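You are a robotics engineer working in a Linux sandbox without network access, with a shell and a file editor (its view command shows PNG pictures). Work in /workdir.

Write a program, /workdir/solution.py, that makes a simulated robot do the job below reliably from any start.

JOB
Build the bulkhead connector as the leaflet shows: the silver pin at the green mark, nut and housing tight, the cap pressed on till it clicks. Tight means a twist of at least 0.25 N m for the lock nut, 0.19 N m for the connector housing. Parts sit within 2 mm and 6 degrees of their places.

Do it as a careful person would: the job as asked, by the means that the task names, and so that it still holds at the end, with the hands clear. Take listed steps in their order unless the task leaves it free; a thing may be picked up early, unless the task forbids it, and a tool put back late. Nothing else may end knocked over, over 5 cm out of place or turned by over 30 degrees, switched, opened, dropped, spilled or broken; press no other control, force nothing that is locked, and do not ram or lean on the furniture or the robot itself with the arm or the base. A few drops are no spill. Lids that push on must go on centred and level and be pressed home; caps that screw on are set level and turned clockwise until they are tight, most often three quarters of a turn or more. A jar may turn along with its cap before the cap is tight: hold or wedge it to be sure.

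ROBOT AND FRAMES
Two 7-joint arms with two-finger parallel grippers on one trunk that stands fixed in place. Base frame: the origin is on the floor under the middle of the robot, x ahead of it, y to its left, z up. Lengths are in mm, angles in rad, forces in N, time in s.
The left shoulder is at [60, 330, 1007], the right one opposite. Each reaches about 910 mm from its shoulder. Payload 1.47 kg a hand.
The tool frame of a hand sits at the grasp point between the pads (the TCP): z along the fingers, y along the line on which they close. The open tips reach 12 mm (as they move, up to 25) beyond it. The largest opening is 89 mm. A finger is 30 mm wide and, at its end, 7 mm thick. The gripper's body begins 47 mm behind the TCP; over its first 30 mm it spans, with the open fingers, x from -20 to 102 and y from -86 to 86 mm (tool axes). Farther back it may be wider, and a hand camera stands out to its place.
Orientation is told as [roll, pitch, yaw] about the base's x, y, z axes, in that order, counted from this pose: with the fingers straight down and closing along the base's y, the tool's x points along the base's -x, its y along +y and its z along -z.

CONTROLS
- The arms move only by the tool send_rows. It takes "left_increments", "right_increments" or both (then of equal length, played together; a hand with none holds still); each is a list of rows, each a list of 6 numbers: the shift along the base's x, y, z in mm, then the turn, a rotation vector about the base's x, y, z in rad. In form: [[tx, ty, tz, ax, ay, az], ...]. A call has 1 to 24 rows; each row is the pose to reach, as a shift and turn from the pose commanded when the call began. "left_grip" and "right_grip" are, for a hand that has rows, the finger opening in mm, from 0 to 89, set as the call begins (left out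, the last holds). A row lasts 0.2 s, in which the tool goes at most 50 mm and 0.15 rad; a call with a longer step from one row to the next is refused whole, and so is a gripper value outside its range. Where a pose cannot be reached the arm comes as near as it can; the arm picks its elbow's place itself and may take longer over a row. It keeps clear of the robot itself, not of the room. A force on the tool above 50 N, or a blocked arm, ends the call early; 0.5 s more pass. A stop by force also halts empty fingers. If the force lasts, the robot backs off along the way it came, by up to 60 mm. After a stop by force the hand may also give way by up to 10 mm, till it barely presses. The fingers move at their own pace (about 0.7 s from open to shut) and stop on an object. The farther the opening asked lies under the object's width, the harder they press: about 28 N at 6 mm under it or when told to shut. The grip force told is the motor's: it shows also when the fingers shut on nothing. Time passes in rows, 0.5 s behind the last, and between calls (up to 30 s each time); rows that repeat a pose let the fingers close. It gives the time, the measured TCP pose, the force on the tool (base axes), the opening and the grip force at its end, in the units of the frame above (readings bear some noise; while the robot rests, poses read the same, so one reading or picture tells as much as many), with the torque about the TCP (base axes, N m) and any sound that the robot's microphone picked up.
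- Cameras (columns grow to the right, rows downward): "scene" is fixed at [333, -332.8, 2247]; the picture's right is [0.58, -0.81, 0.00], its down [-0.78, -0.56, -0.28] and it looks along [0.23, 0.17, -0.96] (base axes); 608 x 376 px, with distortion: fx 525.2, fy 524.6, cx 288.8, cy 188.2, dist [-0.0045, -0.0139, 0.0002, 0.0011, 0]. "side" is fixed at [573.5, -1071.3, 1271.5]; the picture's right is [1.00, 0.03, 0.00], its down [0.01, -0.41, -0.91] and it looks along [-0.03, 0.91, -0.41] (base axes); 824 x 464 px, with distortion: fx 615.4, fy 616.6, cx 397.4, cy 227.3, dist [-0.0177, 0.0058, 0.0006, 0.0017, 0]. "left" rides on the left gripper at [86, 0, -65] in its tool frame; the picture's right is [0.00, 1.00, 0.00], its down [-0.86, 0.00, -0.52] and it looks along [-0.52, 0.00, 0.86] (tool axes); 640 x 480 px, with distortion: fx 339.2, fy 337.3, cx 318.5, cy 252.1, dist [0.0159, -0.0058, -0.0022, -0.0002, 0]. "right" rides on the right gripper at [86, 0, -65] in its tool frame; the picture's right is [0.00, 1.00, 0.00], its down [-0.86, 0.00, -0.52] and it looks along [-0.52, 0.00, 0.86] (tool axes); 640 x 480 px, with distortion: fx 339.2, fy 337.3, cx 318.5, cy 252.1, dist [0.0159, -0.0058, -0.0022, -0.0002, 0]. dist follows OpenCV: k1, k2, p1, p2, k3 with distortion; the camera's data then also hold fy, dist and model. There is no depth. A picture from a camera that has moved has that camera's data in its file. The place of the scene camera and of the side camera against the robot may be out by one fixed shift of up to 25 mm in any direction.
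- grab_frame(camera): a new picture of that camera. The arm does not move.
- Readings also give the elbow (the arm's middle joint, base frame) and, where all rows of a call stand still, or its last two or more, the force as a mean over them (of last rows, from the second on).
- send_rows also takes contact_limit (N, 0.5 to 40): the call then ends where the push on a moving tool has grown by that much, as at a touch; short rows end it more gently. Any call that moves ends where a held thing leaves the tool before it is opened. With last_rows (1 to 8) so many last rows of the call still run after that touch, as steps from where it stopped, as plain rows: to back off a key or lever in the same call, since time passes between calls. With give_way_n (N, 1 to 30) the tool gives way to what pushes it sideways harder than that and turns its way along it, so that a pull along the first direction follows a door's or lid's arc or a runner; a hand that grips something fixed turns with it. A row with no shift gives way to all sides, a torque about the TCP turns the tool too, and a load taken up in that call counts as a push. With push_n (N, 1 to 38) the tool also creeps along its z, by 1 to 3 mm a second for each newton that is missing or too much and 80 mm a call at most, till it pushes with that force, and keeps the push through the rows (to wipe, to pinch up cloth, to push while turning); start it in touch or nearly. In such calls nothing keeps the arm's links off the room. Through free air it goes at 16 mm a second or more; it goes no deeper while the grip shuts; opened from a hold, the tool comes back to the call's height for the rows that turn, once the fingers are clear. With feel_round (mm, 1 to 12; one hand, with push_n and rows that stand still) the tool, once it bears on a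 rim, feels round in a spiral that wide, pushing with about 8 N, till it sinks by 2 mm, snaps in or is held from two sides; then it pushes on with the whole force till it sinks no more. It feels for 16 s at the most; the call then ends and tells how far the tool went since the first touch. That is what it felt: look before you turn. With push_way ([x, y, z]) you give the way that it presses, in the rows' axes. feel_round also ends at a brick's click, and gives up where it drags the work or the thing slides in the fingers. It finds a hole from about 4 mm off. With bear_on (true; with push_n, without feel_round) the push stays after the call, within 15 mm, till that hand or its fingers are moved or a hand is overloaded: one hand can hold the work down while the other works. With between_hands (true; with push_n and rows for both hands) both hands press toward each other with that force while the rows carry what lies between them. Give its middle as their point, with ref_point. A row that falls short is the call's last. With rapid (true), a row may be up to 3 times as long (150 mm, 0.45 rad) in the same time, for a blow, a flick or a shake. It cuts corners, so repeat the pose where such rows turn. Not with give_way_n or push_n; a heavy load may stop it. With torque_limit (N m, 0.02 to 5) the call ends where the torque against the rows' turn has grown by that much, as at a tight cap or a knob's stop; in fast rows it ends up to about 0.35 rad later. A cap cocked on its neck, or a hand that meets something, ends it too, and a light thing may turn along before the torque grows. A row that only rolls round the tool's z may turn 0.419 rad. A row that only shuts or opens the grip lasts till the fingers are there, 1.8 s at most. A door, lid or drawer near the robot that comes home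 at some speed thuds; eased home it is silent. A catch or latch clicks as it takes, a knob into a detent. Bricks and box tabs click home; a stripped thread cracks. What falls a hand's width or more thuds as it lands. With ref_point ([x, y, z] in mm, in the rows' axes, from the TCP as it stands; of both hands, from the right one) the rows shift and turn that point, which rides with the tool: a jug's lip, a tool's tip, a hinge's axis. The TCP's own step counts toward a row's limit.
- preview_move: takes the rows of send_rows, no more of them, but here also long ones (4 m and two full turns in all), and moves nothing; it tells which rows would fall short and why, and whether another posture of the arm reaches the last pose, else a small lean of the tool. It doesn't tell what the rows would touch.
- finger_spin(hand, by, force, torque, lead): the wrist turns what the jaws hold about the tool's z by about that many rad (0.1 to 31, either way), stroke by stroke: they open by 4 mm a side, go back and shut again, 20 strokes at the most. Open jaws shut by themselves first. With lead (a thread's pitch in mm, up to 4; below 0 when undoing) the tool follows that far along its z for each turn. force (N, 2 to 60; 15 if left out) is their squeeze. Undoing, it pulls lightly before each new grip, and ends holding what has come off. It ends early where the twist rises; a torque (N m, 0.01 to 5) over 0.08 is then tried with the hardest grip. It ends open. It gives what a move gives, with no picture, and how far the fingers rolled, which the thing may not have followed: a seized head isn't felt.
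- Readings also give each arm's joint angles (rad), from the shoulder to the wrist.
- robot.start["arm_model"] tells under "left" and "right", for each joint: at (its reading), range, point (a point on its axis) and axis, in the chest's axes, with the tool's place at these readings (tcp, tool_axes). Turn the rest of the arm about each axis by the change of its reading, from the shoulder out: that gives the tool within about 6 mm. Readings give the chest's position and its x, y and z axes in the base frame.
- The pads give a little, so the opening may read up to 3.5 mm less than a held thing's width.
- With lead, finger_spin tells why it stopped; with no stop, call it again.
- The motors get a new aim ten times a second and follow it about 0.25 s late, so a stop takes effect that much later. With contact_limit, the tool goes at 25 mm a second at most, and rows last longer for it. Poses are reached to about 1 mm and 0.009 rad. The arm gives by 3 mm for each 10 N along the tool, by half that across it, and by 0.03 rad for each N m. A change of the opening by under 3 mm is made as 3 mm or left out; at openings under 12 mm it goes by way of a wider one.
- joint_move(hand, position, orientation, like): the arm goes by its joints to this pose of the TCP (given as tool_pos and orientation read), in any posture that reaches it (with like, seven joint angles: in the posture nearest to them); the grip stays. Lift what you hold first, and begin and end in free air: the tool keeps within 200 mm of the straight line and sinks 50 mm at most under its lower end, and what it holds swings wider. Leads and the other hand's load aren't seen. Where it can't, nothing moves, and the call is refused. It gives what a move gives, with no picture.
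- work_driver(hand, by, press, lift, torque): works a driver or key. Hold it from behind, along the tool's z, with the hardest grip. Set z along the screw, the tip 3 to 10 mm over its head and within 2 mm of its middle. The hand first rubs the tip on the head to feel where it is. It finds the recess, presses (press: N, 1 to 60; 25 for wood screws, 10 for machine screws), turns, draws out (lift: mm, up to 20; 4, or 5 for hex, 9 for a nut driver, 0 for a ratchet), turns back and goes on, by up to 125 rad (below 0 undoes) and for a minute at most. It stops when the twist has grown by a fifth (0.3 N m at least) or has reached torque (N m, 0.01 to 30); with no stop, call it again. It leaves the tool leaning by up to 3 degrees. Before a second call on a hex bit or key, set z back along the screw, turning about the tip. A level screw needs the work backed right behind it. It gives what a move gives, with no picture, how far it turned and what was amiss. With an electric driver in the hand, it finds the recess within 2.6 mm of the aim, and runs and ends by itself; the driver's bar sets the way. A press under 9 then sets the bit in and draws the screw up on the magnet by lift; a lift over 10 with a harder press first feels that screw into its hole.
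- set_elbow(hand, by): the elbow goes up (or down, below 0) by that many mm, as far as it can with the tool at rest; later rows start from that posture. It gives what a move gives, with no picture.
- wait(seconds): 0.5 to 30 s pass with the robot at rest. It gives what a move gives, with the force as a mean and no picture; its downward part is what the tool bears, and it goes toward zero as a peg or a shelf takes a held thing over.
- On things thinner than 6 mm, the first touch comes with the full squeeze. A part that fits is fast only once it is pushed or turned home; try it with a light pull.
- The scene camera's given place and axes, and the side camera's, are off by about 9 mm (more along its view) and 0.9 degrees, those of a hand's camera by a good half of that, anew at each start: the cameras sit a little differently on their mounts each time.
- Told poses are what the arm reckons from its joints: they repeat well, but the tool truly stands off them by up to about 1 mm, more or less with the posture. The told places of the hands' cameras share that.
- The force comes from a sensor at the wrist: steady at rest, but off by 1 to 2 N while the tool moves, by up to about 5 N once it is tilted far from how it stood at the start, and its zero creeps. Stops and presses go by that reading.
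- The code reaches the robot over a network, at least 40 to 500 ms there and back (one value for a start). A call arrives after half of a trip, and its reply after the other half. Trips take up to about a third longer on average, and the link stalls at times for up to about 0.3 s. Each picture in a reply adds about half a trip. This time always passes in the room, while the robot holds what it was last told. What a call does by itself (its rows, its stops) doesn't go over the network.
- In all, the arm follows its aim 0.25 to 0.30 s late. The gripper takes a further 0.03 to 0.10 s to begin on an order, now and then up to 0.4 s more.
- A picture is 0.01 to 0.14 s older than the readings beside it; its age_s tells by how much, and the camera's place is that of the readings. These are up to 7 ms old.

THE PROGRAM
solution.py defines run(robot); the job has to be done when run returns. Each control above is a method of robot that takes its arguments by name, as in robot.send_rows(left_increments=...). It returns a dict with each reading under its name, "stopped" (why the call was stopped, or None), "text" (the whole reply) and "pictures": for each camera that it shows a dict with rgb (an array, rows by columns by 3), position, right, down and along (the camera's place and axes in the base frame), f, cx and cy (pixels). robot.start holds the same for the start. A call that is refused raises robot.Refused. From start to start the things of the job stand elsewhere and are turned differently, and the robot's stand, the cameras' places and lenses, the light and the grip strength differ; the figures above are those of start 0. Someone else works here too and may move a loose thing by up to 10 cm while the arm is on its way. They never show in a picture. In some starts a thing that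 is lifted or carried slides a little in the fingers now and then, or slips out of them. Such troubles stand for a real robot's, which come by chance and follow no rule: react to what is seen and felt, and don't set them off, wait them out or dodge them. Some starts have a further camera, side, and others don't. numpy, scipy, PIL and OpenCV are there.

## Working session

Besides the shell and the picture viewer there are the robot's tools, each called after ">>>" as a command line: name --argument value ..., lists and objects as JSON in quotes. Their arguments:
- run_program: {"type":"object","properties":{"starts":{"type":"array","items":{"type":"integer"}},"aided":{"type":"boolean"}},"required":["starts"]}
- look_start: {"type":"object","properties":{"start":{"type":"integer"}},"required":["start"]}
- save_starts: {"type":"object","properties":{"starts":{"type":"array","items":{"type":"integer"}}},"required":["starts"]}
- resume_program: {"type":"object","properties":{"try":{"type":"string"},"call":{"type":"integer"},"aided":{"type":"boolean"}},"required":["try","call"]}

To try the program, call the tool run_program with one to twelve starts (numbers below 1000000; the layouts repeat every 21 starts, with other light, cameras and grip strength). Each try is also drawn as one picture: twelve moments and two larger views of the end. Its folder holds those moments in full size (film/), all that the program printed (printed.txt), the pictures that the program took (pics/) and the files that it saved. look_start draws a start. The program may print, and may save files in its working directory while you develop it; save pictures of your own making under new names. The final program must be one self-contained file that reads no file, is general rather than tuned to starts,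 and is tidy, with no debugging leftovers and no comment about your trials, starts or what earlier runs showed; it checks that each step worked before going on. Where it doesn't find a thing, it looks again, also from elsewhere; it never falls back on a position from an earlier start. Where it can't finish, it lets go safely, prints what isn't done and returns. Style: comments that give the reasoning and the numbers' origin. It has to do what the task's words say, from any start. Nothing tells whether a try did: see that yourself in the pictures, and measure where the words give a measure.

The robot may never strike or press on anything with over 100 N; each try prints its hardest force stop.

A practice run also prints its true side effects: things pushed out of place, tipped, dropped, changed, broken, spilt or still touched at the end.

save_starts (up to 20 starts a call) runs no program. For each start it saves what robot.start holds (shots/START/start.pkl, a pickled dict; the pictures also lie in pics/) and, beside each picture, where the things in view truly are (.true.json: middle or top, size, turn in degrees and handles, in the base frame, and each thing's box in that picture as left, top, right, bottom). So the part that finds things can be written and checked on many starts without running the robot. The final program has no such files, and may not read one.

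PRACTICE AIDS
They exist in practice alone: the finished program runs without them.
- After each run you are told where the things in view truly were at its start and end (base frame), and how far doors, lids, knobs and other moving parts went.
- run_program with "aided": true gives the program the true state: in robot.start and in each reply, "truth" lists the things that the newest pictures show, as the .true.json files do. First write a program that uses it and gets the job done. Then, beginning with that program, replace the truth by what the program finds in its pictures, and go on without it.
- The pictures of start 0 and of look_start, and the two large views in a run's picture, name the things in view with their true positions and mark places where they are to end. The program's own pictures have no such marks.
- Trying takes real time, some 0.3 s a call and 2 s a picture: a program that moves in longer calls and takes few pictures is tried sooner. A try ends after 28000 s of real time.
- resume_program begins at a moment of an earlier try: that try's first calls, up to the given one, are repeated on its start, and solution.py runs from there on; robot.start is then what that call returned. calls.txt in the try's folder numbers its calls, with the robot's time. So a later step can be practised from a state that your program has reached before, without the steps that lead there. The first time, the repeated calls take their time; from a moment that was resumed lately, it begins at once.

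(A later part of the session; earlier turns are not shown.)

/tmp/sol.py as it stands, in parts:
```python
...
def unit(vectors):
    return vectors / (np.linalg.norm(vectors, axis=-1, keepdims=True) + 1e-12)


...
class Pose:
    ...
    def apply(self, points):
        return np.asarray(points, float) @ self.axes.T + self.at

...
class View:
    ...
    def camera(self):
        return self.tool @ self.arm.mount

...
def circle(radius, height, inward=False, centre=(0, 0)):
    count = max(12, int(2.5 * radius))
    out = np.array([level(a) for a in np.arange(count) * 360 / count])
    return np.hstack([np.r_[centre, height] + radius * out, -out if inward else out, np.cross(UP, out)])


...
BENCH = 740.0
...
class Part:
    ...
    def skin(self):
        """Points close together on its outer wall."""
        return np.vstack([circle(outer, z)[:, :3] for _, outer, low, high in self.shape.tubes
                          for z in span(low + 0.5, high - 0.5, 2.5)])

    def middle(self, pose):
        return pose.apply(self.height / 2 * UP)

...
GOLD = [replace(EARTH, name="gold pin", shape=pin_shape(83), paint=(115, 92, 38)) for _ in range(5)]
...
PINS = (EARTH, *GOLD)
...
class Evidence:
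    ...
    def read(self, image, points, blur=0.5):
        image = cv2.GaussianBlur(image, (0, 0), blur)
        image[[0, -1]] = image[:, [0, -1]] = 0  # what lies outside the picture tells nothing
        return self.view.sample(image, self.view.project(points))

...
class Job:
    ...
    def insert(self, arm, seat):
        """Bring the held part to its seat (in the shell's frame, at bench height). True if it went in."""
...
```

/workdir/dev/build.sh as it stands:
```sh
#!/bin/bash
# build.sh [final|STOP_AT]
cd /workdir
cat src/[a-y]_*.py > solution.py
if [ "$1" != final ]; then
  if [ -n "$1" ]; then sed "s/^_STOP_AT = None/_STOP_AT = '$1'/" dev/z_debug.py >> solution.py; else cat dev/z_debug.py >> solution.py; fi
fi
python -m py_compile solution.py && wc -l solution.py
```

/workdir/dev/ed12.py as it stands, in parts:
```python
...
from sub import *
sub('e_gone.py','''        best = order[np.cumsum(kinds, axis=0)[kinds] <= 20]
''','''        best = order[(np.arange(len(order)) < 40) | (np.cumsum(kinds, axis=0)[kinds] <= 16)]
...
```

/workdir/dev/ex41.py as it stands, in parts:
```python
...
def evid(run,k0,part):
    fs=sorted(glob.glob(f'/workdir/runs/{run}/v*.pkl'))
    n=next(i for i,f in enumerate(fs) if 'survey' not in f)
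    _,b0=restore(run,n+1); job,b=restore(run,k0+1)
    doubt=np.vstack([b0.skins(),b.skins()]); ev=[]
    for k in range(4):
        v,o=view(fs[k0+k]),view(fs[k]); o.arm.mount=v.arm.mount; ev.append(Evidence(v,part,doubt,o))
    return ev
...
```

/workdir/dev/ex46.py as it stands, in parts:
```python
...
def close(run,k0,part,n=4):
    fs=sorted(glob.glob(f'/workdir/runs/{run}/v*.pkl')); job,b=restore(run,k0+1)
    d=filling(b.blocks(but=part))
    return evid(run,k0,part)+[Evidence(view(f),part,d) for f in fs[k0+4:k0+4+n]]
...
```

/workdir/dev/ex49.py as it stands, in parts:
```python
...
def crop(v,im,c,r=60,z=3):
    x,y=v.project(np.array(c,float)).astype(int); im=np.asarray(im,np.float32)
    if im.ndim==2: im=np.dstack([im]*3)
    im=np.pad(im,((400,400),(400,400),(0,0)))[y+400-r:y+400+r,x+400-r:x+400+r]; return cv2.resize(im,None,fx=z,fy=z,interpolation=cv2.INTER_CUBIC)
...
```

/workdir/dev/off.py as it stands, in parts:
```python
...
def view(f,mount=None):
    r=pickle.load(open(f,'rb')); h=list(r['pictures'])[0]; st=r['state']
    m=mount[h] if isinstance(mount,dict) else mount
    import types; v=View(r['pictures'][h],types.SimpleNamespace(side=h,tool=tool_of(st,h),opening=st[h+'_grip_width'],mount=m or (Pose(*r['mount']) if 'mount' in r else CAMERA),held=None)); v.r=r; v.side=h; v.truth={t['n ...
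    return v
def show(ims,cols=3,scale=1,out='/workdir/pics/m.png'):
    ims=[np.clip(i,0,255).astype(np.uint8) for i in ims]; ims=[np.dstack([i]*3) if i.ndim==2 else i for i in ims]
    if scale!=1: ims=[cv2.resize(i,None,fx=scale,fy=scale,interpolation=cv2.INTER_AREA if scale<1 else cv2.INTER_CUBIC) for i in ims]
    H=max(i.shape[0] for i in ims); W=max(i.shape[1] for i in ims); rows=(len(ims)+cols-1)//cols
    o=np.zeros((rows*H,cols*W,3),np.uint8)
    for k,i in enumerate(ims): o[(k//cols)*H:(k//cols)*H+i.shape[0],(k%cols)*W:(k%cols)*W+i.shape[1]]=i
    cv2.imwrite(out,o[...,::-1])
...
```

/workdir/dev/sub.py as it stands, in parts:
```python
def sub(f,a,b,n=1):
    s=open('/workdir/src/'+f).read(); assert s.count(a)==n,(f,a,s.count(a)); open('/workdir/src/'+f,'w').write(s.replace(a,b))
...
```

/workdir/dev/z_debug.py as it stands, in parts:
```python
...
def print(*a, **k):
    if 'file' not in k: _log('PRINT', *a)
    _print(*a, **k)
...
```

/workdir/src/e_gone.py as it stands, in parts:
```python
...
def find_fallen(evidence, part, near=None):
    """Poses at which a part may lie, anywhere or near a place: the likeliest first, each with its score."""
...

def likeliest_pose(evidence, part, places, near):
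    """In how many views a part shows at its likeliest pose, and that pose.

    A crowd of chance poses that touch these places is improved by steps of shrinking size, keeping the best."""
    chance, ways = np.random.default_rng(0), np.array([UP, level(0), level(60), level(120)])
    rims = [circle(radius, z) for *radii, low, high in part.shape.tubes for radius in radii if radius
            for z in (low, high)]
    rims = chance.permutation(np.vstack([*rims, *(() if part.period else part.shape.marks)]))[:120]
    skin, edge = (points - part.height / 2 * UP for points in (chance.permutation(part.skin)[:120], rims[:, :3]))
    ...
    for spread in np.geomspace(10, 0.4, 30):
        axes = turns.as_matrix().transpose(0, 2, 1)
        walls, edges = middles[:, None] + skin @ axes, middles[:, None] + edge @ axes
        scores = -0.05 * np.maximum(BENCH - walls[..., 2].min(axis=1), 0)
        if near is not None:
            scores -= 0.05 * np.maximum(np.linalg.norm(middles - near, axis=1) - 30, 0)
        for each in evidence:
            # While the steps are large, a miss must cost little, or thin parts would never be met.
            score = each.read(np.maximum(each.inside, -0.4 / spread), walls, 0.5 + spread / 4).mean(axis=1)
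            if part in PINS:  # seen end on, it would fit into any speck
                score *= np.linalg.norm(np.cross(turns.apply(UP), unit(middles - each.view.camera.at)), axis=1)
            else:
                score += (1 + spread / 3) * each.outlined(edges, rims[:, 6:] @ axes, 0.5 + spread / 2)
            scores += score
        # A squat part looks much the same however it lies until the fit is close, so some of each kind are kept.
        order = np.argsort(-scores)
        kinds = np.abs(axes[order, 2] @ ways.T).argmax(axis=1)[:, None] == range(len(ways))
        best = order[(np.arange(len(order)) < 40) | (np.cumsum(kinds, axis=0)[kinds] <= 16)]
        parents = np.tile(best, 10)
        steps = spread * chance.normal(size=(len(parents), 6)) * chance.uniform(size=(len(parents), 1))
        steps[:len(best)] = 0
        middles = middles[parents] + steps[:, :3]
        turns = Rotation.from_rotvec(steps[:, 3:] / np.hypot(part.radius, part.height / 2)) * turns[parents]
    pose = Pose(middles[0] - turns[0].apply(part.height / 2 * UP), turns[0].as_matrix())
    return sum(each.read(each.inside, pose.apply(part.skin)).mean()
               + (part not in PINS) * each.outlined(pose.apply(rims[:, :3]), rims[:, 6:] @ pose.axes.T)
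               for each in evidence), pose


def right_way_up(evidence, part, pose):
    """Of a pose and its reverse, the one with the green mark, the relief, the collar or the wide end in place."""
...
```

```bash
cd /workdir && cat dev/ex24.py dev/ex41.py dev/ex46.py dev/ex49.py dev/ex47.py dev/x_slip.py dev/resume.sh; ls runs | tail -30; nproc
```

```text
import sys; sys.path.insert(0,'/workdir/dev')
from world import *
def restore(run,n):
    fs=sorted(glob.glob(f'/workdir/runs/{run}/v*.pkl')); d=pickle.load(open(fs[n-1],'rb')); job=Job(Rob); b=job.bench
    for k,v in d['bench'].items(): setattr(b,k,Pose(*v))
    b.built=d['built']; job.core=Pose(*d['core']); b.stand=Pose(*d['stand']); gold=list(GOLD)
    for nm,at,ax in d['lying']: b.lying[gold.pop() if nm=='gold pin' else next(p for p in LOOSE+PINS if p.name==nm)]=Pose(at,ax)
    return job,b
if __name__=='__main__':
    job,b=restore('045_start113',82); p=EARTH; b.fallen.add(p); print(b.lying[p].at,b.free_slots(),b.rack.at,b.rack.yaw)
    blocks=b.blocks(but=p)
    for cost,pose,period in job.stopovers(p,b.lying[p]):
        if cost!=RELAY: continue
        onward=clear_grasps(b.arms,p,pose,blocks); handy=[g for g in onward if g.source is pose and g.cost<7]
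        stands=[s for s in job.stopovers(p,pose) if s[0]<RELAY]
        w=easiest(handy,stands[0][1],1,blocks); w2=easiest(onward,stands[0][1],1,blocks)
        print(round(heading_of(pose.axes[:,2])),len(onward),len(handy),len(stands),w and desc(w,pose),w2 and (w2.cost,desc(w2,pose)))
import sys; sys.path.insert(0,'/workdir/dev')
from ex24 import *
def evid(run,k0,part):
    fs=sorted(glob.glob(f'/workdir/runs/{run}/v*.pkl'))
    n=next(i for i,f in enumerate(fs) if 'survey' not in f)
    _,b0=restore(run,n+1); job,b=restore(run,k0+1)
    doubt=np.vstack([b0.skins(),b.skins()]); ev=[]
    for k in range(4):
        v,o=view(fs[k0+k]),view(fs[k]); o.arm.mount=v.arm.mount; ev.append(Evidence(v,part,doubt,o))
    return ev
if __name__=='__main__':
    ev=evid('058_start202',22,NUT)
    places=lattice(span(*BENCH_X, 5), span(*BENCH_Y, 5), BENCH + span(3, 63, 10))
    sc=sum(each.read(np.maximum(each.inside, 0), places) for each in ev); top=np.argsort(-sc)[:300]
    print(sc[top][[0,50,150,299]], (np.linalg.norm(places[top]-[617,231,769],axis=1)<36).sum())
    s,p=find_fallen(ev,NUT); print(s,NUT.middle(p),p.tilt)
    s,p=find_fallen(ev,NUT,near=np.array([617,231,769.])); print(s,NUT.middle(p),p.tilt)
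    show([127+127*e.inside for e in ev[:2]],2)
import sys; sys.path.insert(0,'/workdir/dev')
from ex41 import *
def close(run,k0,part,n=4):
    fs=sorted(glob.glob(f'/workdir/runs/{run}/v*.pkl')); job,b=restore(run,k0+1)
    d=filling(b.blocks(but=part))
    return evid(run,k0,part)+[Evidence(view(f),part,d) for f in fs[k0+4:k0+4+n]]
if __name__=='__main__':
  for k0 in (75,93):
    ev=close('063_start180',k0,HOUSING)
    t=[t for t in ev[-1].view.r['truth'] if t['name']=='connector housing'][0]; c=np.array(t['centre'],float); print(t)
    s,p=find_fallen(ev[:4],HOUSING)[0]; near=HOUSING.middle(p); print(s,near,p.tilt)
    import numpy.random as R; d=R.default_rng
    for seed in range(5):
        R.default_rng=lambda x: d(seed); t0=time.time()
        s,p=find_fallen(ev,HOUSING,near)[0]; print('  %.2f'%s,HOUSING.middle(p)-c,'%.0f'%p.tilt,'%.1fs'%(time.time()-t0))
    R.default_rng=d
  show([e.view.rgb for e in ev[4:]]+[127+127*e.inside for e in ev[4:]],4)
import sys; sys.path.insert(0,'/workdir/dev')
from ex46 import *
def crop(v,im,c,r=60,z=3):
    x,y=v.project(np.array(c,float)).astype(int); im=np.asarray(im,np.float32)
    if im.ndim==2: im=np.dstack([im]*3)
    im=np.pad(im,((400,400),(400,400),(0,0)))[y+400-r:y+400+r,x+400-r:x+400+r]; return cv2.resize(im,None,fx=z,fy=z,interpolation=cv2.INTER_CUBIC)
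if __name__=='__main__':
    P=GOLD[0]; ev=close('066_start188',65,P); c=[660,-213,781]
    e2=evid('066_start187',81,P); c2=[668,37,801]
    A=[(e,c,70,2) for e in ev[4:]]+[(e,c,35,4) for e in ev[2:4]]+[(e,c2,35,4) for e in e2[1:3]]
    show([crop(e.view,e.view.rgb,c,r,z) for e,c,r,z in A]+[crop(e.view,127+127*e.inside,c,r,z) for e,c,r,z in A],8)
import sys; sys.path.insert(0,'/workdir/dev')
from ex46 import *
src=open('/tmp/e_gone_062.py').read(); src=src[src.index('def find_fallen'):src.index('def right_way_up')].replace('find_fallen','old_ff').replace('likeliest_pose','old_lp'); exec(src,globals())
NM={**NAMES,EARTH:'earth pin',GOLD[0]:'contact pin'}
jobs=[]
for log in sorted(glob.glob('/workdir/runs/0[56]*/log.txt')+glob.glob('/workdir/runs/04[7-9]*/log.txt')):
    ks=[]; n=0
    for l in open(log):
        if l.startswith('  look') and 'seek_fallen' in l: ks.append(int(l.split()[1][1:4])); n=0
        if l.startswith('  look') and 'look_at' in l: n+=1
        if l.startswith('  SEEK'):
            part=next(p for p in LOOSE+PINS if l[7:].startswith(p.name))
            if len(ks)==4 and 2<=n<=4: jobs.append((log.split('/')[-2],ks[0]-1,part,n))
            ks=[]
print(len(jobs),flush=True)
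for run,k0,part,n in jobs[int(sys.argv[1])::2]:
    try: ev=close(run,k0,part,n)
    except Exception as e: continue
    ts=[t for e in ev[4:] for t in e.view.r['truth'] if t['name']==NM[part]]
    if not ts: continue
    def err(p):
        t=min(ts,key=lambda t:np.linalg.norm(part.middle(p)-t['centre'])); return np.linalg.norm(part.middle(p)-t['centre']), abs(abs(p.tilt-90)-abs(t['tilt']-90))
    out=[]
    for ff in (old_ff,find_fallen):
        s0,p0=ff(ev[:4],part)[0]; s,p=ff(ev,part,part.middle(p0))[0]; out+=[s0,err(p0)[0],s,*err(p)]
    print(run,k0,part.name,'| old %.2f %.0f near %.2f %.1f %.0f | new %.2f %.0f near %.2f %.1f %.0f'%tuple(out),flush=True)

_DROP = {}
@_wrap(Bench, 'travel')
def _(old, s, arm, goal, opening=None):
    if not _DROP:
        rng = _DROP['rng'] = np.random.default_rng(int(abs(s.arms[0].robot.start['left_tool_pos'][0]) * 1e4) + _SEED)
        _DROP['todo'] = list(_WHICH(rng))
    rng = _DROP['rng']
    if arm.held and arm.held[0] in _DROP['todo'] and _sys._getframe(2).f_code.co_name == 'insert':
        part = arm.held[0]; _DROP['todo'].remove(part)
        height = max(s.safe_height(arm, arm.tool.toward(goal, sh)) for sh in span(0, 1, .05)); share = 0
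        if rng.random() < (.15 if part in PINS else .45):
            h = (height - arm.tool.at[2]) * rng.uniform(.6, 1); arm.rise(h - 8)
            arm.follow([arm.tool.shifted(z * UP) for z in (4, 7, 8, 8)], arm.opening + 12)
        else:
            arm.rise(height - arm.tool.at[2]); g = Pose(np.r_[goal.at[:2], max(goal.at[2], height)], goal.axes); share = rng.uniform(.1, 1.05); a = arm.tool; n = int(a.distance_to(g) / 22 + abs(a.yaw - g.yaw) / 7) + 2
            rows = [a.toward(g, x) for x in span(0, 1, 1 / n)[1:]]; cut = max(int(share * len(rows)), 1); rows += rows[-1:] * 4
            arm.follow(rows[:cut]); arm.follow(rows[cut:cut + 3] + rows[cut:cut + 3][-1:], arm.opening + 12)
        arm.held = None
        raise Missed(f'FORCED {part.name} {share:.1f}')
    return old(s, arm, goal, opening)
_SEED = 0
def _WHICH(rng):
    return [GASKET, LOWER, PINS[rng.integers(3)], PINS[3 + rng.integers(3)], HOUSING, [NUT, SEAL, UPPER, RING, CAP][rng.integers(5)]]
#!/bin/bash
# resume.sh RUN VIEWNUMBER 'python statements using job, b'
cd /workdir; dev/build.sh >/dev/null; cat dev/x_resume.py >> solution.py
cat >> solution.py <<EOF
def run(robot):
    job = _restore(robot, '$1', $2); b = job.bench
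    try:
        $3
    except Stuck as e: print('Stuck', e)
EOF
python - <<EOF
import pickle,glob
d=pickle.load(open(sorted(glob.glob('runs/$1/v*.pkl'))[$2-1],'rb')); t=d['state']['time']
L=[l.split() for l in open('runs/$1/calls.txt')]
print('resume call',next(l for l in L if float(l[1])>=t-.06 and l[3]=='grab_frame'))
EOF
053_start211
054_start209
055_start209
056_start202
057_start202
058_start202
059_start202
060_start202
061_start209
062_start209
063_start174
063_start175
063_start176
063_start177
063_start178
063_start179
063_start180
063_start181
064_start177
065_start180
066_start182
066_start183
066_start184
066_start185
066_start186
066_start187
066_start188
066_start189
066_start190
066_start191
2
```

```bash
cd /workdir && cat dev/z_debug.py; grep -nE "SEEK|find_fallen|^ take |set_down|PRINT|holes|STEP|inspect|DROP" runs/066_start188/log.txt | tail -30; grep -nE "SEEK|find_fallen|^ take |set_down|PRINT|holes|STEP|inspect|DROP" runs/066_start187/log.txt | tail -20
```

```text
# ---- debug tail ----
import pickle as _pk, sys as _sys, time as _time, traceback as _tb
np.set_printoptions(precision=1, suppress=True, linewidth=200)
_LOG = open('log.txt', 'w'); _N = [0, 0]; _T = {}
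_NAMES = {GASKET: 'flange gasket', NUT: 'lock nut', LOWER: 'lower insert', SEAL: 'seal disc', UPPER: 'upper insert', HOUSING: 'connector housing', RING: 'coding ring', CAP: 'dust cap', EARTH: 'earth pin', **{p: 'contact pin' for p in GOLD}}
def _log(*a):
    print(*a, file=_LOG); _LOG.flush()
_print = print
def print(*a, **k):
    if 'file' not in k: _log('PRINT', *a)
    _print(*a, **k)
def _notes(r):
    return [l[:200].replace('the force on the tool changed by as much as was asked; the commanded pose now lies on the row','F').split(chr(39)+'s line')[0] for l in r['text'].split('\n') if l and not l.startswith(('left_', 'right_', 'chest', 'time:', 'stops so far')) and 'joints allow' not in l]
def _wrap(cls, name):
    def deco(f):
        old = getattr(cls, name); setattr(cls, name, lambda *a, **k: f(old, *a, **k))
    return deco
def _ps(p):
    return 'None' if p is None else '%s yaw %.1f tilt %.1f' % (p.at, p.yaw, p.tilt)
def _truth(part, pose):
    c = pose.apply([0, 0, part.height / 2]); ts = [t for t in _T.get('now', []) if t['name'] == _NAMES[part]]
    if not ts: return 'no truth'
    t = min(ts, key=lambda t: np.linalg.norm(c - t['centre']))
    if part is LOWER: c = pose.apply([0, 1, part.height / 2])
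    return 'err %s dyaw %.1f truetilt %s' % (c - t['centre'], wrap(pose.yaw - t['yaw'], part.period) if part.period else 0, t['tilt'])
@_wrap(Arm, 'look')
def _(old, s):
    r = s.robot.grab_frame(camera=s.side); _N[0] += 1; _N[1] += 1
    _T['now'] = r.get('truth', []); who = _sys._getframe(2).f_code.co_name
    d = dict(pictures=r['pictures'], truth=_T['now'], mount=(s.mount.at, s.mount.axes), state={k: v for k, v in s.reply.items() if k not in ('pictures', 'arm_model')},
             held=s.held and (s.held[0].name, s.held[1].at, s.held[1].axes))
    b = _T['job'].bench
    d['bench'] = {k: (getattr(b, k).at, getattr(b, k).axes) for k in ('fixture', 'shell', 'rack') if getattr(b, k)}; d['lying'] = [(p.name, q.at, q.axes) for p, q in b.lying.items()]; d['stand'] = b.stand and (b.stand.at, b.stand.axes); d['built'] = b.built; d['core'] = (_T['job'].core.at, _T['job'].core.axes)
    name = 'v%03d_%s_%s' % (_N[0], _T.get('step', ''), who); _pk.dump(d, open(name + '.pkl', 'wb')); _log('  look', name, 'call', _N[1])
    return View(r['pictures'][s.side], s)
@_wrap(Arm, 'follow')
def _(old, s, poses, opening=None, **k):
    ok = old(s, poses, opening, **k); _N[1] += (len(poses) + 21) // 22
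    who = _sys._getframe(2).f_code.co_name; e = s.tool.at - poses[-1].at
    if who != 'glide' or not ok or _notes(s.reply) or np.linalg.norm(e) > 2:
        _log('    %s %s t%.0f n%d' % (s.side[0], who, s.reply['time'], len(poses)), s.tool.at, 'e', e, 'h%.0f' % s.tool.yaw, 'F', s.force, 'Mz', s.twist, 'w', s.opening, s.grip_force, _notes(s.reply) or '')
    return ok
@_wrap(Arm, 'unwind')
def _(old, s):
    r = old(s); _N[1] += 1; _log("  unwind", r, s.side, s.tool.at, s.joints, _notes(s.reply) or ""); return r
@_wrap(Bench, 'calibrate')
def _(old, s, arm):
    old(s, arm); _log('  calib', arm.side, arm.mount.at - CAMERA.at, np.degrees(rotvec(arm.mount.axes @ CAMERA.axes.T)).round(2).tolist(), _ps(s.fixture))
@_wrap(Bench, 'anchor')
def _(old, s, view, arm):
    old(s, view, arm); t = [(t['centre'][:2], t['yaw']) for t in _T['now'] if t['name'] == 'connector shell']
    _log('  anchor', _ps(s.fixture), '| shell', _ps(s.fixture.inverse() @ s.shell), t, _T['fits'][-2:])
_fit = fit
def fit(*a, **k):
    r = _fit(*a, **k); _T.setdefault('fits', []).append(round(float(r[1]), 2)); return r
@_wrap(Job, 'take')
def _(old, s, grasp):
    src = s.bench.lying[grasp.part]; t = src @ grasp.hold; u = grasp.target @ grasp.hold; ln = lambda t: np.degrees(np.arcsin(t.axes[2, 0]))
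    _log(' take', grasp.part.name, grasp.arm.side, 'h%.0f lean %.0f -> h%.0f lean %.0f gap %.0f' % (t.yaw, ln(t), u.yaw, ln(u), grasp.gap), _ps(src), 'to', grasp.target.at, 'cost %.1f' % grasp.cost, 'spare %.0f %.0f' % (grasp.arm.spare(t), grasp.arm.spare(u)))
    return old(s, grasp)
@_wrap(Bench, 'resight')
def _(old, s, part, view):
    p = old(s, part, view); _log('  resight', _ps(p), _T['fits'][-1:], _truth(part, p) if p else ''); return p
@_wrap(Job, 'read_holes')
def _(old, s, arm, n):
    r = old(s, arm, n); _log('  holes', r); return r
@_wrap(Bench, 'seek')
def _(old, s, part, last, trust=True):
    t0 = _time.process_time(); r = old(s, part, last, trust); p = s.lying.get(part)
    _log('  SEEK', part.name, 'trust', trust, r, 'fallen', part in s.fallen, _ps(p), 'axis h%.0f' % heading_of(p.axes[:, 2]) if p else '', _truth(part, p) if p else '', 'cpu %.0f' % (_time.process_time() - t0)); return r
_ff = find_fallen
def find_fallen(ev, part, near=None):
    R = _ff(ev, part, near)
    for r in R: _log('  find_fallen %.2f' % r[0], len(ev), part.middle(r[1]), 'tilt %.0f' % r[1].tilt)
    return R
@_wrap(Job, 'set_down')
def _(old, s, arm, pose):
    _log('  set_down', _ps(pose)); return old(s, arm, pose)
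@_wrap(Job, 'check_in_hand')
def _(old, s, arm, view):
    part, a = arm.held; old(s, arm, view); b = arm.held[1]; F = spin(view.tool.yaw); A, B = view.tool @ a, view.tool @ b
    _log('  inhand', part.name, 'moved', (B.at - A.at) @ F, np.degrees(rotvec(B.axes @ A.axes.T)) @ F, _T['fits'][-2:], '| before', _truth(part, A), '| after', _truth(part, B))
@_wrap(Job, 'inspect')
def _(old, s, part, seat):
    height = part.rest; p = old(s, part, seat); _log('  inspect', part.name, 'want', height, _ps(p), _T['fits'][-1:], _truth(part, s.bench.shell @ (p or seat.shifted(height * UP)))); return p
@_wrap(Job, 'press')
def _(old, s, *a):
    r = old(s, *a); _log('  press', a[0].name, a[1:], 'above %.1f' % r); return r
@_wrap(Job, '__init__')
def _(old, s, robot):
    old(s, robot); _T['job'] = s
def _step(cls, n):
    @_wrap(cls, n)
    def _(old, s, *a):
        _T['step'] = n; _log('STEP', n, 'call', _N[1], 'cpu %.0f' % _time.process_time())
        if n == _STOP_AT: raise Stuck('debug stop')
        return old(s, *a)
_STOP_AT = None
_step(Bench, 'survey')
for _n in ('gasket', 'nut', 'lower_insert', 'pins', 'seal', 'upper_insert', 'housing', 'ring', 'cap'): _step(Job, _n)
_run = run
def run(robot):
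    try: _run(robot)
    except Exception: _log(_tb.format_exc()); raise
    _log('END call', _N[1], 'cpu %.0f' % _time.process_time())
165:PRINT FORCED gold pin 0.4; looking again
171:  find_fallen 1.44 4 [ 716.5 -205.1  743.9] tilt 88
172:  find_fallen 1.41 4 [ 714.  -204.6  743.8] tilt 91
173:  find_fallen 1.41 4 [ 714.  -204.4  744.3] tilt 92
178:  find_fallen 3.69 8 [ 714.7 -204.9  744. ] tilt 88
179:  SEEK gold pin trust True True fallen True [ 676.7 -189.4  742.6] yaw 78.9 tilt 88.0 axis h-22 err [-0.3  1.1 -0. ] dyaw 0.0 truetilt 88 cpu 7
180: take gold pin right h-22 lean 21 -> h-90 lean 19 gap 4 [ 676.7 -189.4  742.6] yaw 78.9 tilt 88.0 to [ 580.  -359.   744.2] cost 6.4 spare 135 204
184:  set_down [ 580.  -359.   744.2] yaw -0.0 tilt 90.0
192:  find_fallen 0.88 4 [ 583.9 -400.2  755.6] tilt 108
193:  find_fallen 0.83 4 [ 580.5 -398.4  744.5] tilt 93
194:  find_fallen 0.80 4 [ 580.2 -396.8  743.5] tilt 91
199:  find_fallen 3.31 8 [ 580.3 -400.1  743.8] tilt 88
200:  SEEK gold pin trust True True fallen True [ 580.2 -359.1  742.3] yaw 0.4 tilt 87.9 axis h-90 err [ 0.3 -0.1 -0.2] dyaw 0.0 truetilt 88 cpu 7
201: take gold pin right h90 lean 36 -> h118 lean -52 gap 7 [ 580.2 -359.1  742.3] yaw 0.4 tilt 87.9 to [ 644.8 -248.7  744. ] cost 5.4 spare 144 169
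205:  set_down [ 644.8 -248.7  744. ] yaw 37.2 tilt 0.0
210:  SEEK gold pin trust True True fallen False [ 644.8 -248.4  744. ] yaw 0.0 tilt 0.0 axis h0 err [-0.2  0.6  0. ] dyaw 0.0 truetilt 0 cpu 0
211: take gold pin right h-5 lean 19 -> h60 lean 19 gap 7 [ 644.8 -248.4  744. ] yaw 0.0 tilt 0.0 to [652.9 -92.6 780. ] cost 0.4 spare 214 145
223:  holes ['silver pin', None, None, None, 'gold pin', 'gold pin']
224: take gold pin right h-35 lean 19 -> h0 lean 19 gap 7 [ 645.2 -284.5  744.4] yaw 0.0 tilt 0.0 to [663.5 -86.4 780. ] cost 0.5 spare 199 146
236:  holes ['silver pin', None, None, 'gold pin', 'gold pin', 'gold pin']
237: take gold pin right h15 lean 19 -> h60 lean 19 gap 7 [ 645.2 -320.5  744.4] yaw 0.0 tilt 0.0 to [ 673.9 -105.1  780. ] cost 0.4 spare 219 128
244:PRINT FORCED gold pin 0.5; looking again
250:  find_fallen 0.70 4 [ 660.4 -213.5  795. ] tilt 176
251:  find_fallen 0.65 4 [ 660.5 -213.2  795.3] tilt 177
252:  find_fallen 0.65 4 [ 660.5 -213.2  795.3] tilt 177
257:  find_fallen 0.06 8 [ 660.6 -213.   790.8] tilt 179
262:  find_fallen 0.03 8 [ 660.4 -213.1  789.6] tilt 177
267:  find_fallen -0.28 8 [ 660.6 -214.1  796.3] tilt 2
269:  SEEK gold pin trust True False fallen False None   cpu 12
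270:PRINT Stopped: the gold pin is lost. Not done: pins, seal disc, upper insert, housing, coding ring, cap.
192:  SEEK lower insert trust False True fallen False [ 550.2 -124.5  740. ] yaw 29.2 tilt 0.0 axis h-76 err [-0.3  0.3  0.5] dyaw 0.2 truetilt 0 cpu 16
193: take lower insert right h104 lean 25 -> h-15 lean 25 gap 7 [ 550.2 -124.5  740. ] yaw 29.2 tilt 0.0 to [664.3 100.1 768. ] cost 2.3 spare 198 46
206:  inspect lower insert want 24 [-0.2  0.3 24.8] yaw -90.6 tilt 1.5 [0.93] err [-0.9  0.3  1.3] dyaw 0.3 truetilt 0
207:STEP pins call 341 cpu 112
208: take silver pin right h5 lean 19 -> h-1 lean 19 gap 7 [685.3 -85.  745. ] yaw 0.0 tilt 0.0 to [663.6  88.3 780. ] cost 0.5 spare 132 53
220:  holes ['silver pin', None, None, None, None, None]
221: take gold pin right h5 lean 19 -> h29 lean 19 gap 7 [645.3 -49.1 745. ] yaw 0.0 tilt 0.0 to [653.3  93.8 780. ] cost 0.2 spare 152 74
233:  holes ['silver pin', None, None, None, None, 'gold pin']
234: take gold pin left h-35 lean 19 -> h-31 lean 19 gap 7 [685.3 -49.  745. ] yaw 0.0 tilt 0.0 to [653.5 106.6 780. ] cost 0.0 spare 76 168
241:PRINT FORCED gold pin 0.7; looking again
247:  find_fallen 0.01 4 [1005.6  227.7  779.4] tilt 122
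248:  find_fallen 0.00 4 [1014.4  604.5  781.1] tilt 54
249:  find_fallen -0.22 4 [668.6  38.6 811.5] tilt 177
251:  SEEK gold pin trust True False fallen False None   cpu 4
258:  holes ['silver pin', None, None, None, None, 'gold pin']
264:  find_fallen 0.00 4 [1020.1  -64.7  763.2] tilt 64
265:  find_fallen 0.00 4 [1044.3  576.1  804.3] tilt 61
266:  find_fallen -0.15 4 [668.   38.8 816.2] tilt 179
268:  SEEK gold pin trust True False fallen False None   cpu 4
269:PRINT Stopped: a gold pin is not in its hole. Not done: pins, seal disc, upper insert, housing, coding ring, cap.
```

```bash
cd /workdir && n=0; for d in runs/*; do if [ -f $d/log.txt ] && ! grep -q FORCED $d/log.txt && grep -q "STEP survey" $d/log.txt; then n=$((n+1)); grep -H "PRINT" $d/log.txt | cut -c1-150; fi; done; echo total $n
```

```text
runs/021_start3/log.txt:PRINT Stopped: the gasket does not sit in its place. Not done: gasket, lock nut, lower insert, pins, seal disc, upper insert, 
runs/022_start3/log.txt:PRINT the lower insert is not where it was; looking again
runs/023_start3/log.txt:PRINT the seal disc slipped out of the fingers; looking again
runs/023_start3/log.txt:PRINT the cap slipped out of the fingers; looking again
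runs/024_start1/log.txt:PRINT Stopped: the cap does not click. Not done: cap.
runs/024_start4/log.txt:PRINT the housing is not where it was; looking again
runs/024_start5/log.txt:PRINT the lower insert is not where it was; looking again
runs/024_start6/log.txt:PRINT Stopped: the right camera does not show the fixture clearly. Not done: finding the parts, gasket, lock nut, lower insert
runs/024_start7/log.txt:PRINT the lock nut is not where it was; looking again
runs/024_start7/log.txt:PRINT the lower insert slipped out of the fingers; looking again
runs/024_start7/log.txt:PRINT Stopped: the lower insert is lost. Not done: lower insert, pins, seal disc, upper insert, housing, coding ring, cap.
runs/024_start8/log.txt:PRINT the lock nut is not where it was; looking again
runs/025_start11/log.txt:PRINT the lock nut slipped out of the fingers; looking again
runs/025_start11/log.txt:PRINT Stopped: the lock nut has jammed on its thread. Not done: lock nut, lower insert, pins, seal disc, upper insert, housin
runs/025_start12/log.txt:PRINT the coding ring is not where it was; looking again
runs/025_start13/log.txt:PRINT Stopped: the lower insert is nowhere to be seen. Not done: finding the parts, gasket, lock nut, lower insert, pins, sea
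runs/025_start6/log.txt:PRINT Stopped: the gasket does not lie flat on the flange. Not done: gasket, lock nut, lower insert, pins, seal disc, upper in
runs/026_start15/log.txt:PRINT the gasket slipped out of the fingers; looking again
runs/026_start15/log.txt:PRINT Stopped: there is no clear way to take the gasket. Not done: gasket, lock nut, lower insert, pins, seal disc, upper ins
runs/026_start17/log.txt:PRINT Stopped: it found no way there; nothing moved. Not done: lower insert, pins, seal disc, upper insert, housing, coding r
runs/026_start19/log.txt:PRINT the gasket slipped out of the fingers; looking again
runs/026_start19/log.txt:PRINT the gasket is not where it was; looking again
runs/026_start19/log.txt:PRINT the gasket is not where it was; looking again
runs/026_start19/log.txt:PRINT the gasket is not where it was; looking again
runs/026_start19/log.txt:PRINT the gasket is not where it was; looking again
runs/026_start19/log.txt:PRINT the gasket is not where it was; looking again
runs/026_start19/log.txt:PRINT the gasket is not where it was; looking again
runs/026_start19/log.txt:PRINT the gasket is not where it was; looking again
runs/026_start19/log.txt:PRINT the gasket is not where it was; looking again
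runs/026_start19/log.txt:PRINT the gasket is not where it was; looking again
runs/026_start19/log.txt:PRINT Stopped: the gasket could not be fitted. Not done: gasket, lock nut, lower insert, pins, seal disc, upper insert, housi
runs/026_start20/log.txt:PRINT the gasket slipped out of the fingers; looking again
runs/026_start20/log.txt:PRINT the gasket is not where it was; looking again
runs/026_start20/log.txt:PRINT the gasket is not where it was; looking again
runs/026_start20/log.txt:PRINT the gasket is not where it was; looking again
runs/026_start20/log.txt:PRINT the gasket is not where it was; looking again
runs/026_start20/log.txt:PRINT the gasket is not where it was; looking again
runs/026_start20/log.txt:PRINT the gasket is not where it was; looking again
runs/026_start20/log.txt:PRINT the gasket is not where it was; looking again
runs/026_start20/log.txt:PRINT the gasket is not where it was; looking again
runs/026_start20/log.txt:PRINT the gasket is not where it was; looking again
runs/026_start20/log.txt:PRINT Stopped: the gasket could not be fitted. Not done: gasket, lock nut, lower insert, pins, seal disc, upper insert, housi
runs/026_start6/log.txt:PRINT the gasket slipped out of the fingers; looking again
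runs/026_start6/log.txt:PRINT the lower insert slipped out of the fingers; looking again
runs/026_start6/log.txt:PRINT Stopped: the lower insert is lost. Not done: lower insert, pins, seal disc, upper insert, housing, coding ring, cap.
runs/027_start15/log.txt:PRINT Stopped: debug stop. Not done: lock nut, lower insert, pins, seal disc, upper insert, housing, coding ring, cap.
runs/027_start19/log.txt:PRINT Stopped: debug stop. Not done: lock nut, lower insert, pins, seal disc, upper insert, housing, coding ring, cap.
runs/027_start20/log.txt:PRINT the gasket slipped out of the fingers; looking again
runs/027_start20/log.txt:PRINT the gasket is not where it was; looking again
runs/027_start20/log.txt:PRINT the gasket is not where it was; looking again
runs/027_start20/log.txt:PRINT the gasket is not where it was; looking again
runs/027_start20/log.txt:PRINT the gasket is not where it was; looking again
runs/027_start20/log.txt:PRINT the gasket is not where it was; looking again
runs/027_start20/log.txt:PRINT the gasket is not where it was; looking again
runs/027_start20/log.txt:PRINT the gasket is not where it was; looking again
runs/027_start20/log.txt:PRINT the gasket is not where it was; looking again
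runs/027_start20/log.txt:PRINT the gasket is not where it was; looking again
runs/027_start20/log.txt:PRINT Stopped: the gasket could not be fitted. Not done: gasket, lock nut, lower insert, pins, seal disc, upper insert, housi
runs/028_start19/log.txt:PRINT Stopped: done. Not done: gasket, lock nut, lower insert, pins, seal disc, upper insert, housing, coding ring, cap.
runs/028_start20/log.txt:PRINT Stopped: done. Not done: gasket, lock nut, lower insert, pins, seal disc, upper insert, housing, coding ring, cap.
runs/029_start0/log.txt:PRINT Stopped: done. Not done: gasket, lock nut, lower insert, pins, seal disc, upper insert, housing, coding ring, cap.
runs/029_start1/log.txt:PRINT Stopped: done. Not done: gasket, lock nut, lower insert, pins, seal disc, upper insert, housing, coding ring, cap.
runs/029_start12/log.txt:PRINT Stopped: done. Not done: gasket, lock nut, lower insert, pins, seal disc, upper insert, housing, coding ring, cap.
runs/029_start4/log.txt:PRINT Stopped: done. Not done: gasket, lock nut, lower insert, pins, seal disc, upper insert, housing, coding ring, cap.
runs/029_start8/log.txt:PRINT Stopped: done. Not done: gasket, lock nut, lower insert, pins, seal disc, upper insert, housing, coding ring, cap.
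runs/037_start36/log.txt:PRINT the lock nut is not where it was; looking again
runs/037_start36/log.txt:PRINT the lock nut slipped out of the fingers; looking again
runs/037_start36/log.txt:PRINT Stopped: there is no clear way to take the lock nut. Not done: lock nut, lower insert, pins, seal disc, upper insert, h
runs/037_start38/log.txt:PRINT the housing is not where it was; looking again
runs/037_start40/log.txt:PRINT the gold pin slipped out of the fingers; looking again
runs/037_start41/log.txt:PRINT Stopped: there is no clear way to take the lower insert. Not done: lower insert, pins, seal disc, upper insert, housing
runs/037_start48/log.txt:PRINT the lock nut is not where it was; looking again
runs/037_start53/log.txt:PRINT the gasket slipped out of the fingers; looking again
runs/037_start53/log.txt:PRINT the gasket is not where it was; looking again
runs/037_start53/log.txt:PRINT Stopped: there is no clear way to take the gasket. Not done: gasket, lock nut, lower insert, pins, seal disc, upper ins
runs/038_start36/log.txt:PRINT the lock nut slipped out of the fingers; looking again
runs/038_start36/log.txt:PRINT the lock nut is not where it was; looking again
runs/038_start36/log.txt:PRINT Stopped: debug stop. Not done: pins, seal disc, upper insert, housing, coding ring, cap.
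runs/038_start41/log.txt:PRINT Stopped: debug stop. Not done: pins, seal disc, upper insert, housing, coding ring, cap.
runs/038_start53/log.txt:PRINT Stopped: debug stop. Not done: pins, seal disc, upper insert, housing, coding ring, cap.
runs/042_start100/log.txt:PRINT Stopped: a gold pin is not in its hole. Not done: pins, seal disc, upper insert, housing, coding ring, cap.
runs/042_start101/log.txt:PRINT the lock nut slipped out of the fingers; looking again
runs/042_start101/log.txt:PRINT the coding ring is not where it was; looking again
runs/042_start104/log.txt:PRINT the lower insert is not where it was; looking again
runs/042_start104/log.txt:PRINT Stopped: there is no clear way to take the lower insert. Not done: lower insert, pins, seal disc, upper insert, housin
runs/042_start105/log.txt:PRINT the lock nut slipped out of the fingers; looking again
runs/042_start105/log.txt:PRINT the gold pin slipped out of the fingers; looking again
runs/042_start105/log.txt:PRINT the fingers did not close on the gold pin; looking again
runs/042_start105/log.txt:PRINT the gold pin slipped out of the fingers; looking again
runs/042_start105/log.txt:PRINT the gold pin slipped out of the fingers; looking again
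runs/042_start105/log.txt:PRINT the fingers did not close on the gold pin; looking again
runs/042_start105/log.txt:PRINT the fingers did not close on the gold pin; looking again
runs/042_start105/log.txt:PRINT the fingers did not close on the gold pin; looking again
runs/042_start105/log.txt:PRINT the fingers did not close on the gold pin; looking again
runs/042_start105/log.txt:PRINT the fingers did not close on the gold pin; looking again
runs/042_start105/log.txt:PRINT the fingers did not close on the gold pin; looking again
runs/042_start105/log.txt:PRINT the fingers did not close on the gold pin; looking again
runs/042_start105/log.txt:PRINT Stopped: the gold pin could not be fitted. Not done: pins, seal disc, upper insert, housing, coding ring, cap.
runs/042_start111/log.txt:PRINT the lock nut slipped out of the fingers; looking again
runs/042_start111/log.txt:PRINT the lower insert is not where it was; looking again
runs/047_start121/log.txt:PRINT Stopped: the seal disc does not sit in its place. Not done: seal disc, upper insert, housing, coding ring, cap.
runs/047_start124/log.txt:PRINT the seal disc slipped out of the fingers; looking again
runs/047_start124/log.txt:PRINT the seal disc slipped out of the fingers; looking again
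runs/047_start124/log.txt:PRINT the coding ring is not where it was; looking again
runs/047_start125/log.txt:PRINT the lower insert is not where it was; looking again
runs/047_start126/log.txt:PRINT the coding ring is not where it was; looking again
runs/047_start128/log.txt:PRINT the upper insert is not where it was; looking again
runs/047_start129/log.txt:PRINT the lower insert is not where it was; looking again
runs/050_start140/log.txt:PRINT the cap is not where it was; looking again
runs/050_start143/log.txt:PRINT the lower insert is not where it was; looking again
runs/050_start143/log.txt:PRINT the coding ring slipped out of the fingers; looking again
runs/050_start143/log.txt:PRINT Stopped: the coding ring does not sit in its place. Not done: coding ring, cap.
runs/050_start145/log.txt:PRINT the lower insert is not where it was; looking again
runs/050_start146/log.txt:PRINT the upper insert is not where it was; looking again
runs/050_start148/log.txt:PRINT the lock nut is not where it was; looking again
runs/050_start148/log.txt:PRINT the coding ring slipped out of the fingers; looking again
runs/051_start145/log.txt:PRINT the seal disc is not where it was; looking again
runs/051_start152/log.txt:PRINT the housing slipped out of the fingers; looking again
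runs/051_start152/log.txt:PRINT Stopped: the housing does not sit in its place. Not done: housing, coding ring, cap.
runs/051_start157/log.txt:PRINT the lock nut is not where it was; looking again
runs/051_start158/log.txt:PRINT the gold pin slipped out of the fingers; looking again
runs/051_start158/log.txt:PRINT Stopped: the gold pin is lost. Not done: pins, seal disc, upper insert, housing, coding ring, cap.
runs/052_start163/log.txt:PRINT the housing is not where it was; looking again
runs/052_start168/log.txt:PRINT the seal disc is not where it was; looking again
runs/052_start170/log.txt:PRINT the cap slipped out of the fingers; looking again
runs/052_start171/log.txt:PRINT the lower insert is not where it was; looking again
runs/052_start172/log.txt:PRINT the lower insert is not where it was; looking again
runs/052_start172/log.txt:PRINT the upper insert slipped out of the fingers; looking again
runs/056_start202/log.txt:PRINT seal disc [575.5 150.  761. ] yaw -129.0 tilt 94.1 [569.2 144.6 759.7] yaw 140.6 tilt 91.2 err [ 0.1  0.1 -1.4] dyaw -
runs/056_start202/log.txt:PRINT seal disc [581.6 152.  751.8] yaw 64.8 tilt 35.0 [584.5 150.1 740. ] yaw 71.9 tilt 0.0 err [-0.5 -0.9  0.5] dyaw -0.1 
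runs/056_start202/log.txt:PRINT lock nut [615.5 225.  769. ] yaw 99.0 tilt 93.0 [606.6 222.6 769.1] yaw 9.4 tilt 89.8 err [-0.1  0.   0.2] dyaw 0.0 tr
runs/056_start202/log.txt:PRINT lock nut [580.4 222.4 756.9] yaw 164.7 tilt 36.5 [580.7 222.6 740. ] yaw -52.5 tilt 0.0 err [ 0.7 -0.4  0.5] dyaw 0.0 
runs/056_start202/log.txt:PRINT coding ring [ 615.  -375.   767.9] yaw 105.0 tilt 93.4 [ 616.6 -365.8  767.5] yaw -164.1 tilt 90.5 err [-0.2  0.3 -0.6
runs/056_start202/log.txt:PRINT coding ring [ 580.7 -377.8  756.2] yaw -70.8 tilt 35.9 [ 579.5 -377.1  740. ] yaw -103.9 tilt 0.0 err [ 0.5 -0.1 -0. ]
runs/057_start202/log.txt:PRINT the lock nut slipped out of the fingers; looking again
runs/057_start202/log.txt:PRINT the lock nut slipped out of the fingers; looking again
runs/057_start202/log.txt:PRINT Stopped: the lock nut does not get tight. Not done: lock nut, lower insert, pins, seal disc, upper insert, housing, co
runs/058_start202/log.txt:PRINT Stopped: the lock nut is lost. Not done: lock nut, lower insert, pins, seal disc, upper insert, housing, coding ring, 
runs/059_start202/log.txt:PRINT the lock nut slipped out of the fingers; looking again
runs/059_start202/log.txt:PRINT Stopped: the left arm does not get to [578. 227. 786.]. Not done: lock nut, lower insert, pins, seal disc, upper inser
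runs/060_start202/log.txt:PRINT the silver pin slipped out of the fingers; looking again
runs/060_start202/log.txt:PRINT the gold pin slipped out of the fingers; looking again
total 112
```

```bash
cd /workdir && cat > dev/ex50.py <<'EOF'
import sys; sys.path.insert(0,'/workdir/dev')
from ex49 import *
P=GOLD[0]; ev=close('066_start188',65,P)
t=[t for t in ev[-1].view.r['truth'] if t['name']=='contact pin']; print(t)
c=min((np.array(x['centre'],float) for x in t),key=lambda c:np.linalg.norm(c-[660,-213,781]))
zs=np.arange(-5,100,5)
print(zs)
for e in ev[2:]:
    prof=[e.read(e.inside,circle(2.0,0)[:,:3]+[c[0],c[1],BENCH+z]).mean() for z in zs]
    d=unit(c-e.view.camera.at); print('%2.0f'%np.degrees(np.arccos(-d[2])),' '.join('%4.1f'%x for x in prof))
e2=evid('066_start187',81,P); c2=np.array([668,37,801.])
for e in e2:
    prof=[e.read(e.inside,circle(2.0,0)[:,:3]+[c2[0],c2[1],760+z]).mean() for z in zs]
    d=unit(c2-e.view.camera.at); print('%2.0f'%np.degrees(np.arccos(-d[2])),' '.join('%4.1f'%x for x in prof))
A=[(e,c,70,2) for e in ev[4:]]+[(e,c,35,4) for e in ev[2:4]]+[(e,c2,35,4) for e in e2[1:3]]
show([crop(e.view,e.view.rgb,c,r,z) for e,c,r,z in A]+[crop(e.view,127+127*e.inside,c,r,z) for e,c,r,z in A],8)
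EOF
dev/build.sh >/dev/null; python dev/ex50.py
```

```text
[{'name': 'contact pin', 'centre': [685.0, -321.0, 785.0], 'size': [9.0, 9.0, 83.0], 'yaw': -90.0, 'tilt': 0, 'foot_top_z': [744.0, 827.0]}, {'name': 'contact pin', 'centre': [653.0, -106.0, 788.0], 'size': [9.0, 9.0, 83.0], 'yaw': -60.0, 'tilt': 0, 'foot_top_z': [747.0, 830.0]}, {'name': 'contact pin', 'centre': [664.0, -87.0, 788.0], 'size': [9.0, 9.0, 83.0], 'yaw': -64.0, 'tilt': 0, 'foot_top_z': [747.0, 830.0]}, {'name': 'contact pin', 'centre': [660.0, -213.0, 781.0], 'size': [9.0, 9.0, 83.0], 'yaw': -68.0, 'tilt': 0, 'foot_top_z': [740.0, 823.0]}, {'name': 'contact pin', 'centre': [653.0, -93.0, 788.0], 'size': [9.0, 9.0, 83.0], 'yaw': -30.0, 'tilt': 0, 'foot_top_z': [747.0, 830.0]}]
[-5  0  5 10 15 20 25 30 35 40 45 50 55 60 65 70 75 80 85 90 95]
12 -1.0 -1.0 -1.0 -1.0 -0.9 -0.6 -0.2  0.1  0.5  0.9  0.9  0.9  0.9  0.9  0.9  0.9  0.9  0.8  0.3 -0.1 -0.5
28 -1.0 -1.0 -0.9 -0.7 -0.4 -0.2  0.1  0.1  0.2  0.4  0.8  1.0  0.8  0.6  0.6  0.6  0.7  1.0  0.7 -0.5 -1.0
28 -1.0 -1.0 -1.0 -1.0 -0.9 -0.7 -0.4 -0.1 -0.0 -0.0  0.0  0.0 -0.0 -0.0 -0.0 -0.0 -0.0 -0.0 -0.7 -1.0 -1.0
29 -1.0 -1.0 -1.0 -0.9 -0.6 -0.3 -0.2 -0.2 -0.1  0.0  0.1  0.0 -0.0  0.4  0.9  1.0  1.0  1.0 -0.3 -1.0 -1.0
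29 -1.0 -0.8 -0.5 -0.1  0.2  0.3  0.4  0.6  0.7  0.8  1.0  1.0  0.9  0.6  0.2 -0.0 -0.0 -0.0 -0.5 -1.0 -1.0
 8 -1.0 -0.8 -0.6 -0.4 -0.2 -0.1  0.1  0.4  0.5  0.5  0.5  0.4  0.4  0.4  0.5  0.5  0.4  0.4  0.3 -0.2 -0.5
43 -1.0 -0.5 -0.4 -0.6 -0.5 -0.5 -0.4 -0.4 -0.2  0.6  0.2  0.0  0.0  0.0  0.0  0.0  0.0  0.0  0.0  0.0  0.0
11 -0.9 -0.7 -0.4 -0.1  0.2  0.6  0.9  0.9  1.0  1.0  1.0  1.0  0.9  0.8  0.7  0.7  0.6  0.1 -0.3 -0.5 -0.8
30 -1.0 -0.8 -0.4 -0.4 -0.4 -0.3 -0.0  0.1 -0.0 -0.1 -0.0 -0.0 -0.0 -0.0 -0.0 -0.0 -0.0 -0.0 -0.2 -0.8 -1.0
53  0.0  0.0  0.0  0.0  0.0  0.0  0.0  0.0  0.0  0.0  0.0  0.0  0.0  0.0  0.0  0.0  0.0  0.0  0.0  0.0  0.0
```

```bash
cd /workdir && cat dev/sub.py && python - <<'EOF'
import sys; sys.path.insert(0,'dev')
from sub import *
sub('e_gone.py','''def likeliest_pose(evidence, part, places, near):''','''def telling(part, skin):
    """Which points of a part's skin can be told from the mat: the lowest third of a standing pin mirrors it."""
    heights = skin[..., 2] - skin[..., 2].min(axis=-1, keepdims=True)
    return (part not in PINS) | (heights > part.height / 3) | (heights.max(axis=-1, keepdims=True) < 0.9 * part.height)


def likeliest_pose(evidence, part, places, near):''')
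sub('e_gone.py','''            score = each.read(np.maximum(each.inside, -0.4 / spread), walls, 0.5 + spread / 4).mean(axis=1)
''','''            score = each.read(np.maximum(each.inside, -0.4 / spread), walls, 0.5 + spread / 4)
            score = (score * telling(part, walls)).mean(axis=1)
''')
sub('e_gone.py','''    return sum(each.read(each.inside, pose.apply(part.skin)).mean()
''','''    return sum((each.read(each.inside, pose.apply(part.skin)) * telling(part, pose.apply(part.skin))).mean()
''')
EOF
cat > dev/ex51.py <<'EOF'
import sys; sys.path.insert(0,'/workdir/dev')
from ex49 import *
import numpy.random as R; d=R.default_rng
P=GOLD[0]; ev=close('066_start188',65,P); e2=evid('066_start187',81,P)
for seed in range(3):
    R.default_rng=lambda x: d(seed)
    F=find_fallen(ev[:4],P); print([('%.2f'%s,P.middle(p),round(p.tilt)) for s,p in F])
    s,p=find_fallen(ev,P,P.middle(F[0][1]))[0]; p=right_way_up(ev,P,p); print('  near %.2f'%s,P.middle(p)-[660,-213,781.5],'%.1f'%p.tilt)
    F=find_fallen(e2,P); print('187',[('%.2f'%s,P.middle(p)-[668,37,801.5],round(p.tilt)) for s,p in F])
EOF
dev/build.sh; python dev/ex51.py
```

```text
def sub(f,a,b,n=1):
    s=open('/workdir/src/'+f).read(); assert s.count(a)==n,(f,a,s.count(a)); open('/workdir/src/'+f,'w').write(s.replace(a,b))
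def between(f,a,b,new):
    s=open('/workdir/src/'+f).read(); i=s.index(a); j=s.index(b,i) if b else len(s); open('/workdir/src/'+f,'w').write(s[:i]+new+s[j:])
1979 solution.py
[('0.79', array([ 661.36, -212.  ,  780.56]), 1), ('0.01', array([1029.68,  489.74,  785.66]), 129), ('-0.00', array([973.21, 431.68, 814.37]), 95)]
  near 0.64 [ 1.61 -0.52 -0.88] 3.1
187 [('0.14', array([0.45, 2.26, 2.05]), 5), ('0.00', array([311.07, 173.3 ,  12.4 ]), 126), ('0.00', array([400.87, 546.12, -41.95]), 73)]
[('0.79', array([ 661.44, -212.79,  780.56]), 179), ('0.00', array([1015.33,  481.12,  804.5 ]), 129), ('0.00', array([1024.86,  411.69,  786.77]), 70)]
  near 0.90 [ 1.02 -0.76 -0.83] 2.8
187 [('0.00', array([324.99, 179.2 ,  -7.8 ]), 127), ('0.00', array([323.98, 575.86, -25.71]), 81), ('-0.11', array([ 1.  ,  1.67, -6.3 ]), 173)]
[('0.79', array([ 661.13, -214.13,  780.49]), 174), ('-0.00', array([1020.8 ,  490.  ,  796.46]), 130), ('-0.36', array([ 661.6 , -220.28,  804.44]), 153)]
  near 1.03 [ 0.73 -1.05 -0.78] 2.0
187 [('0.18', array([ 0.93,  1.83, -2.6 ]), 2), ('0.00', array([323.68, 172.72, -10.42]), 124), ('0.00', array([348.75, 561.3 , -12.82]), 121)]
```

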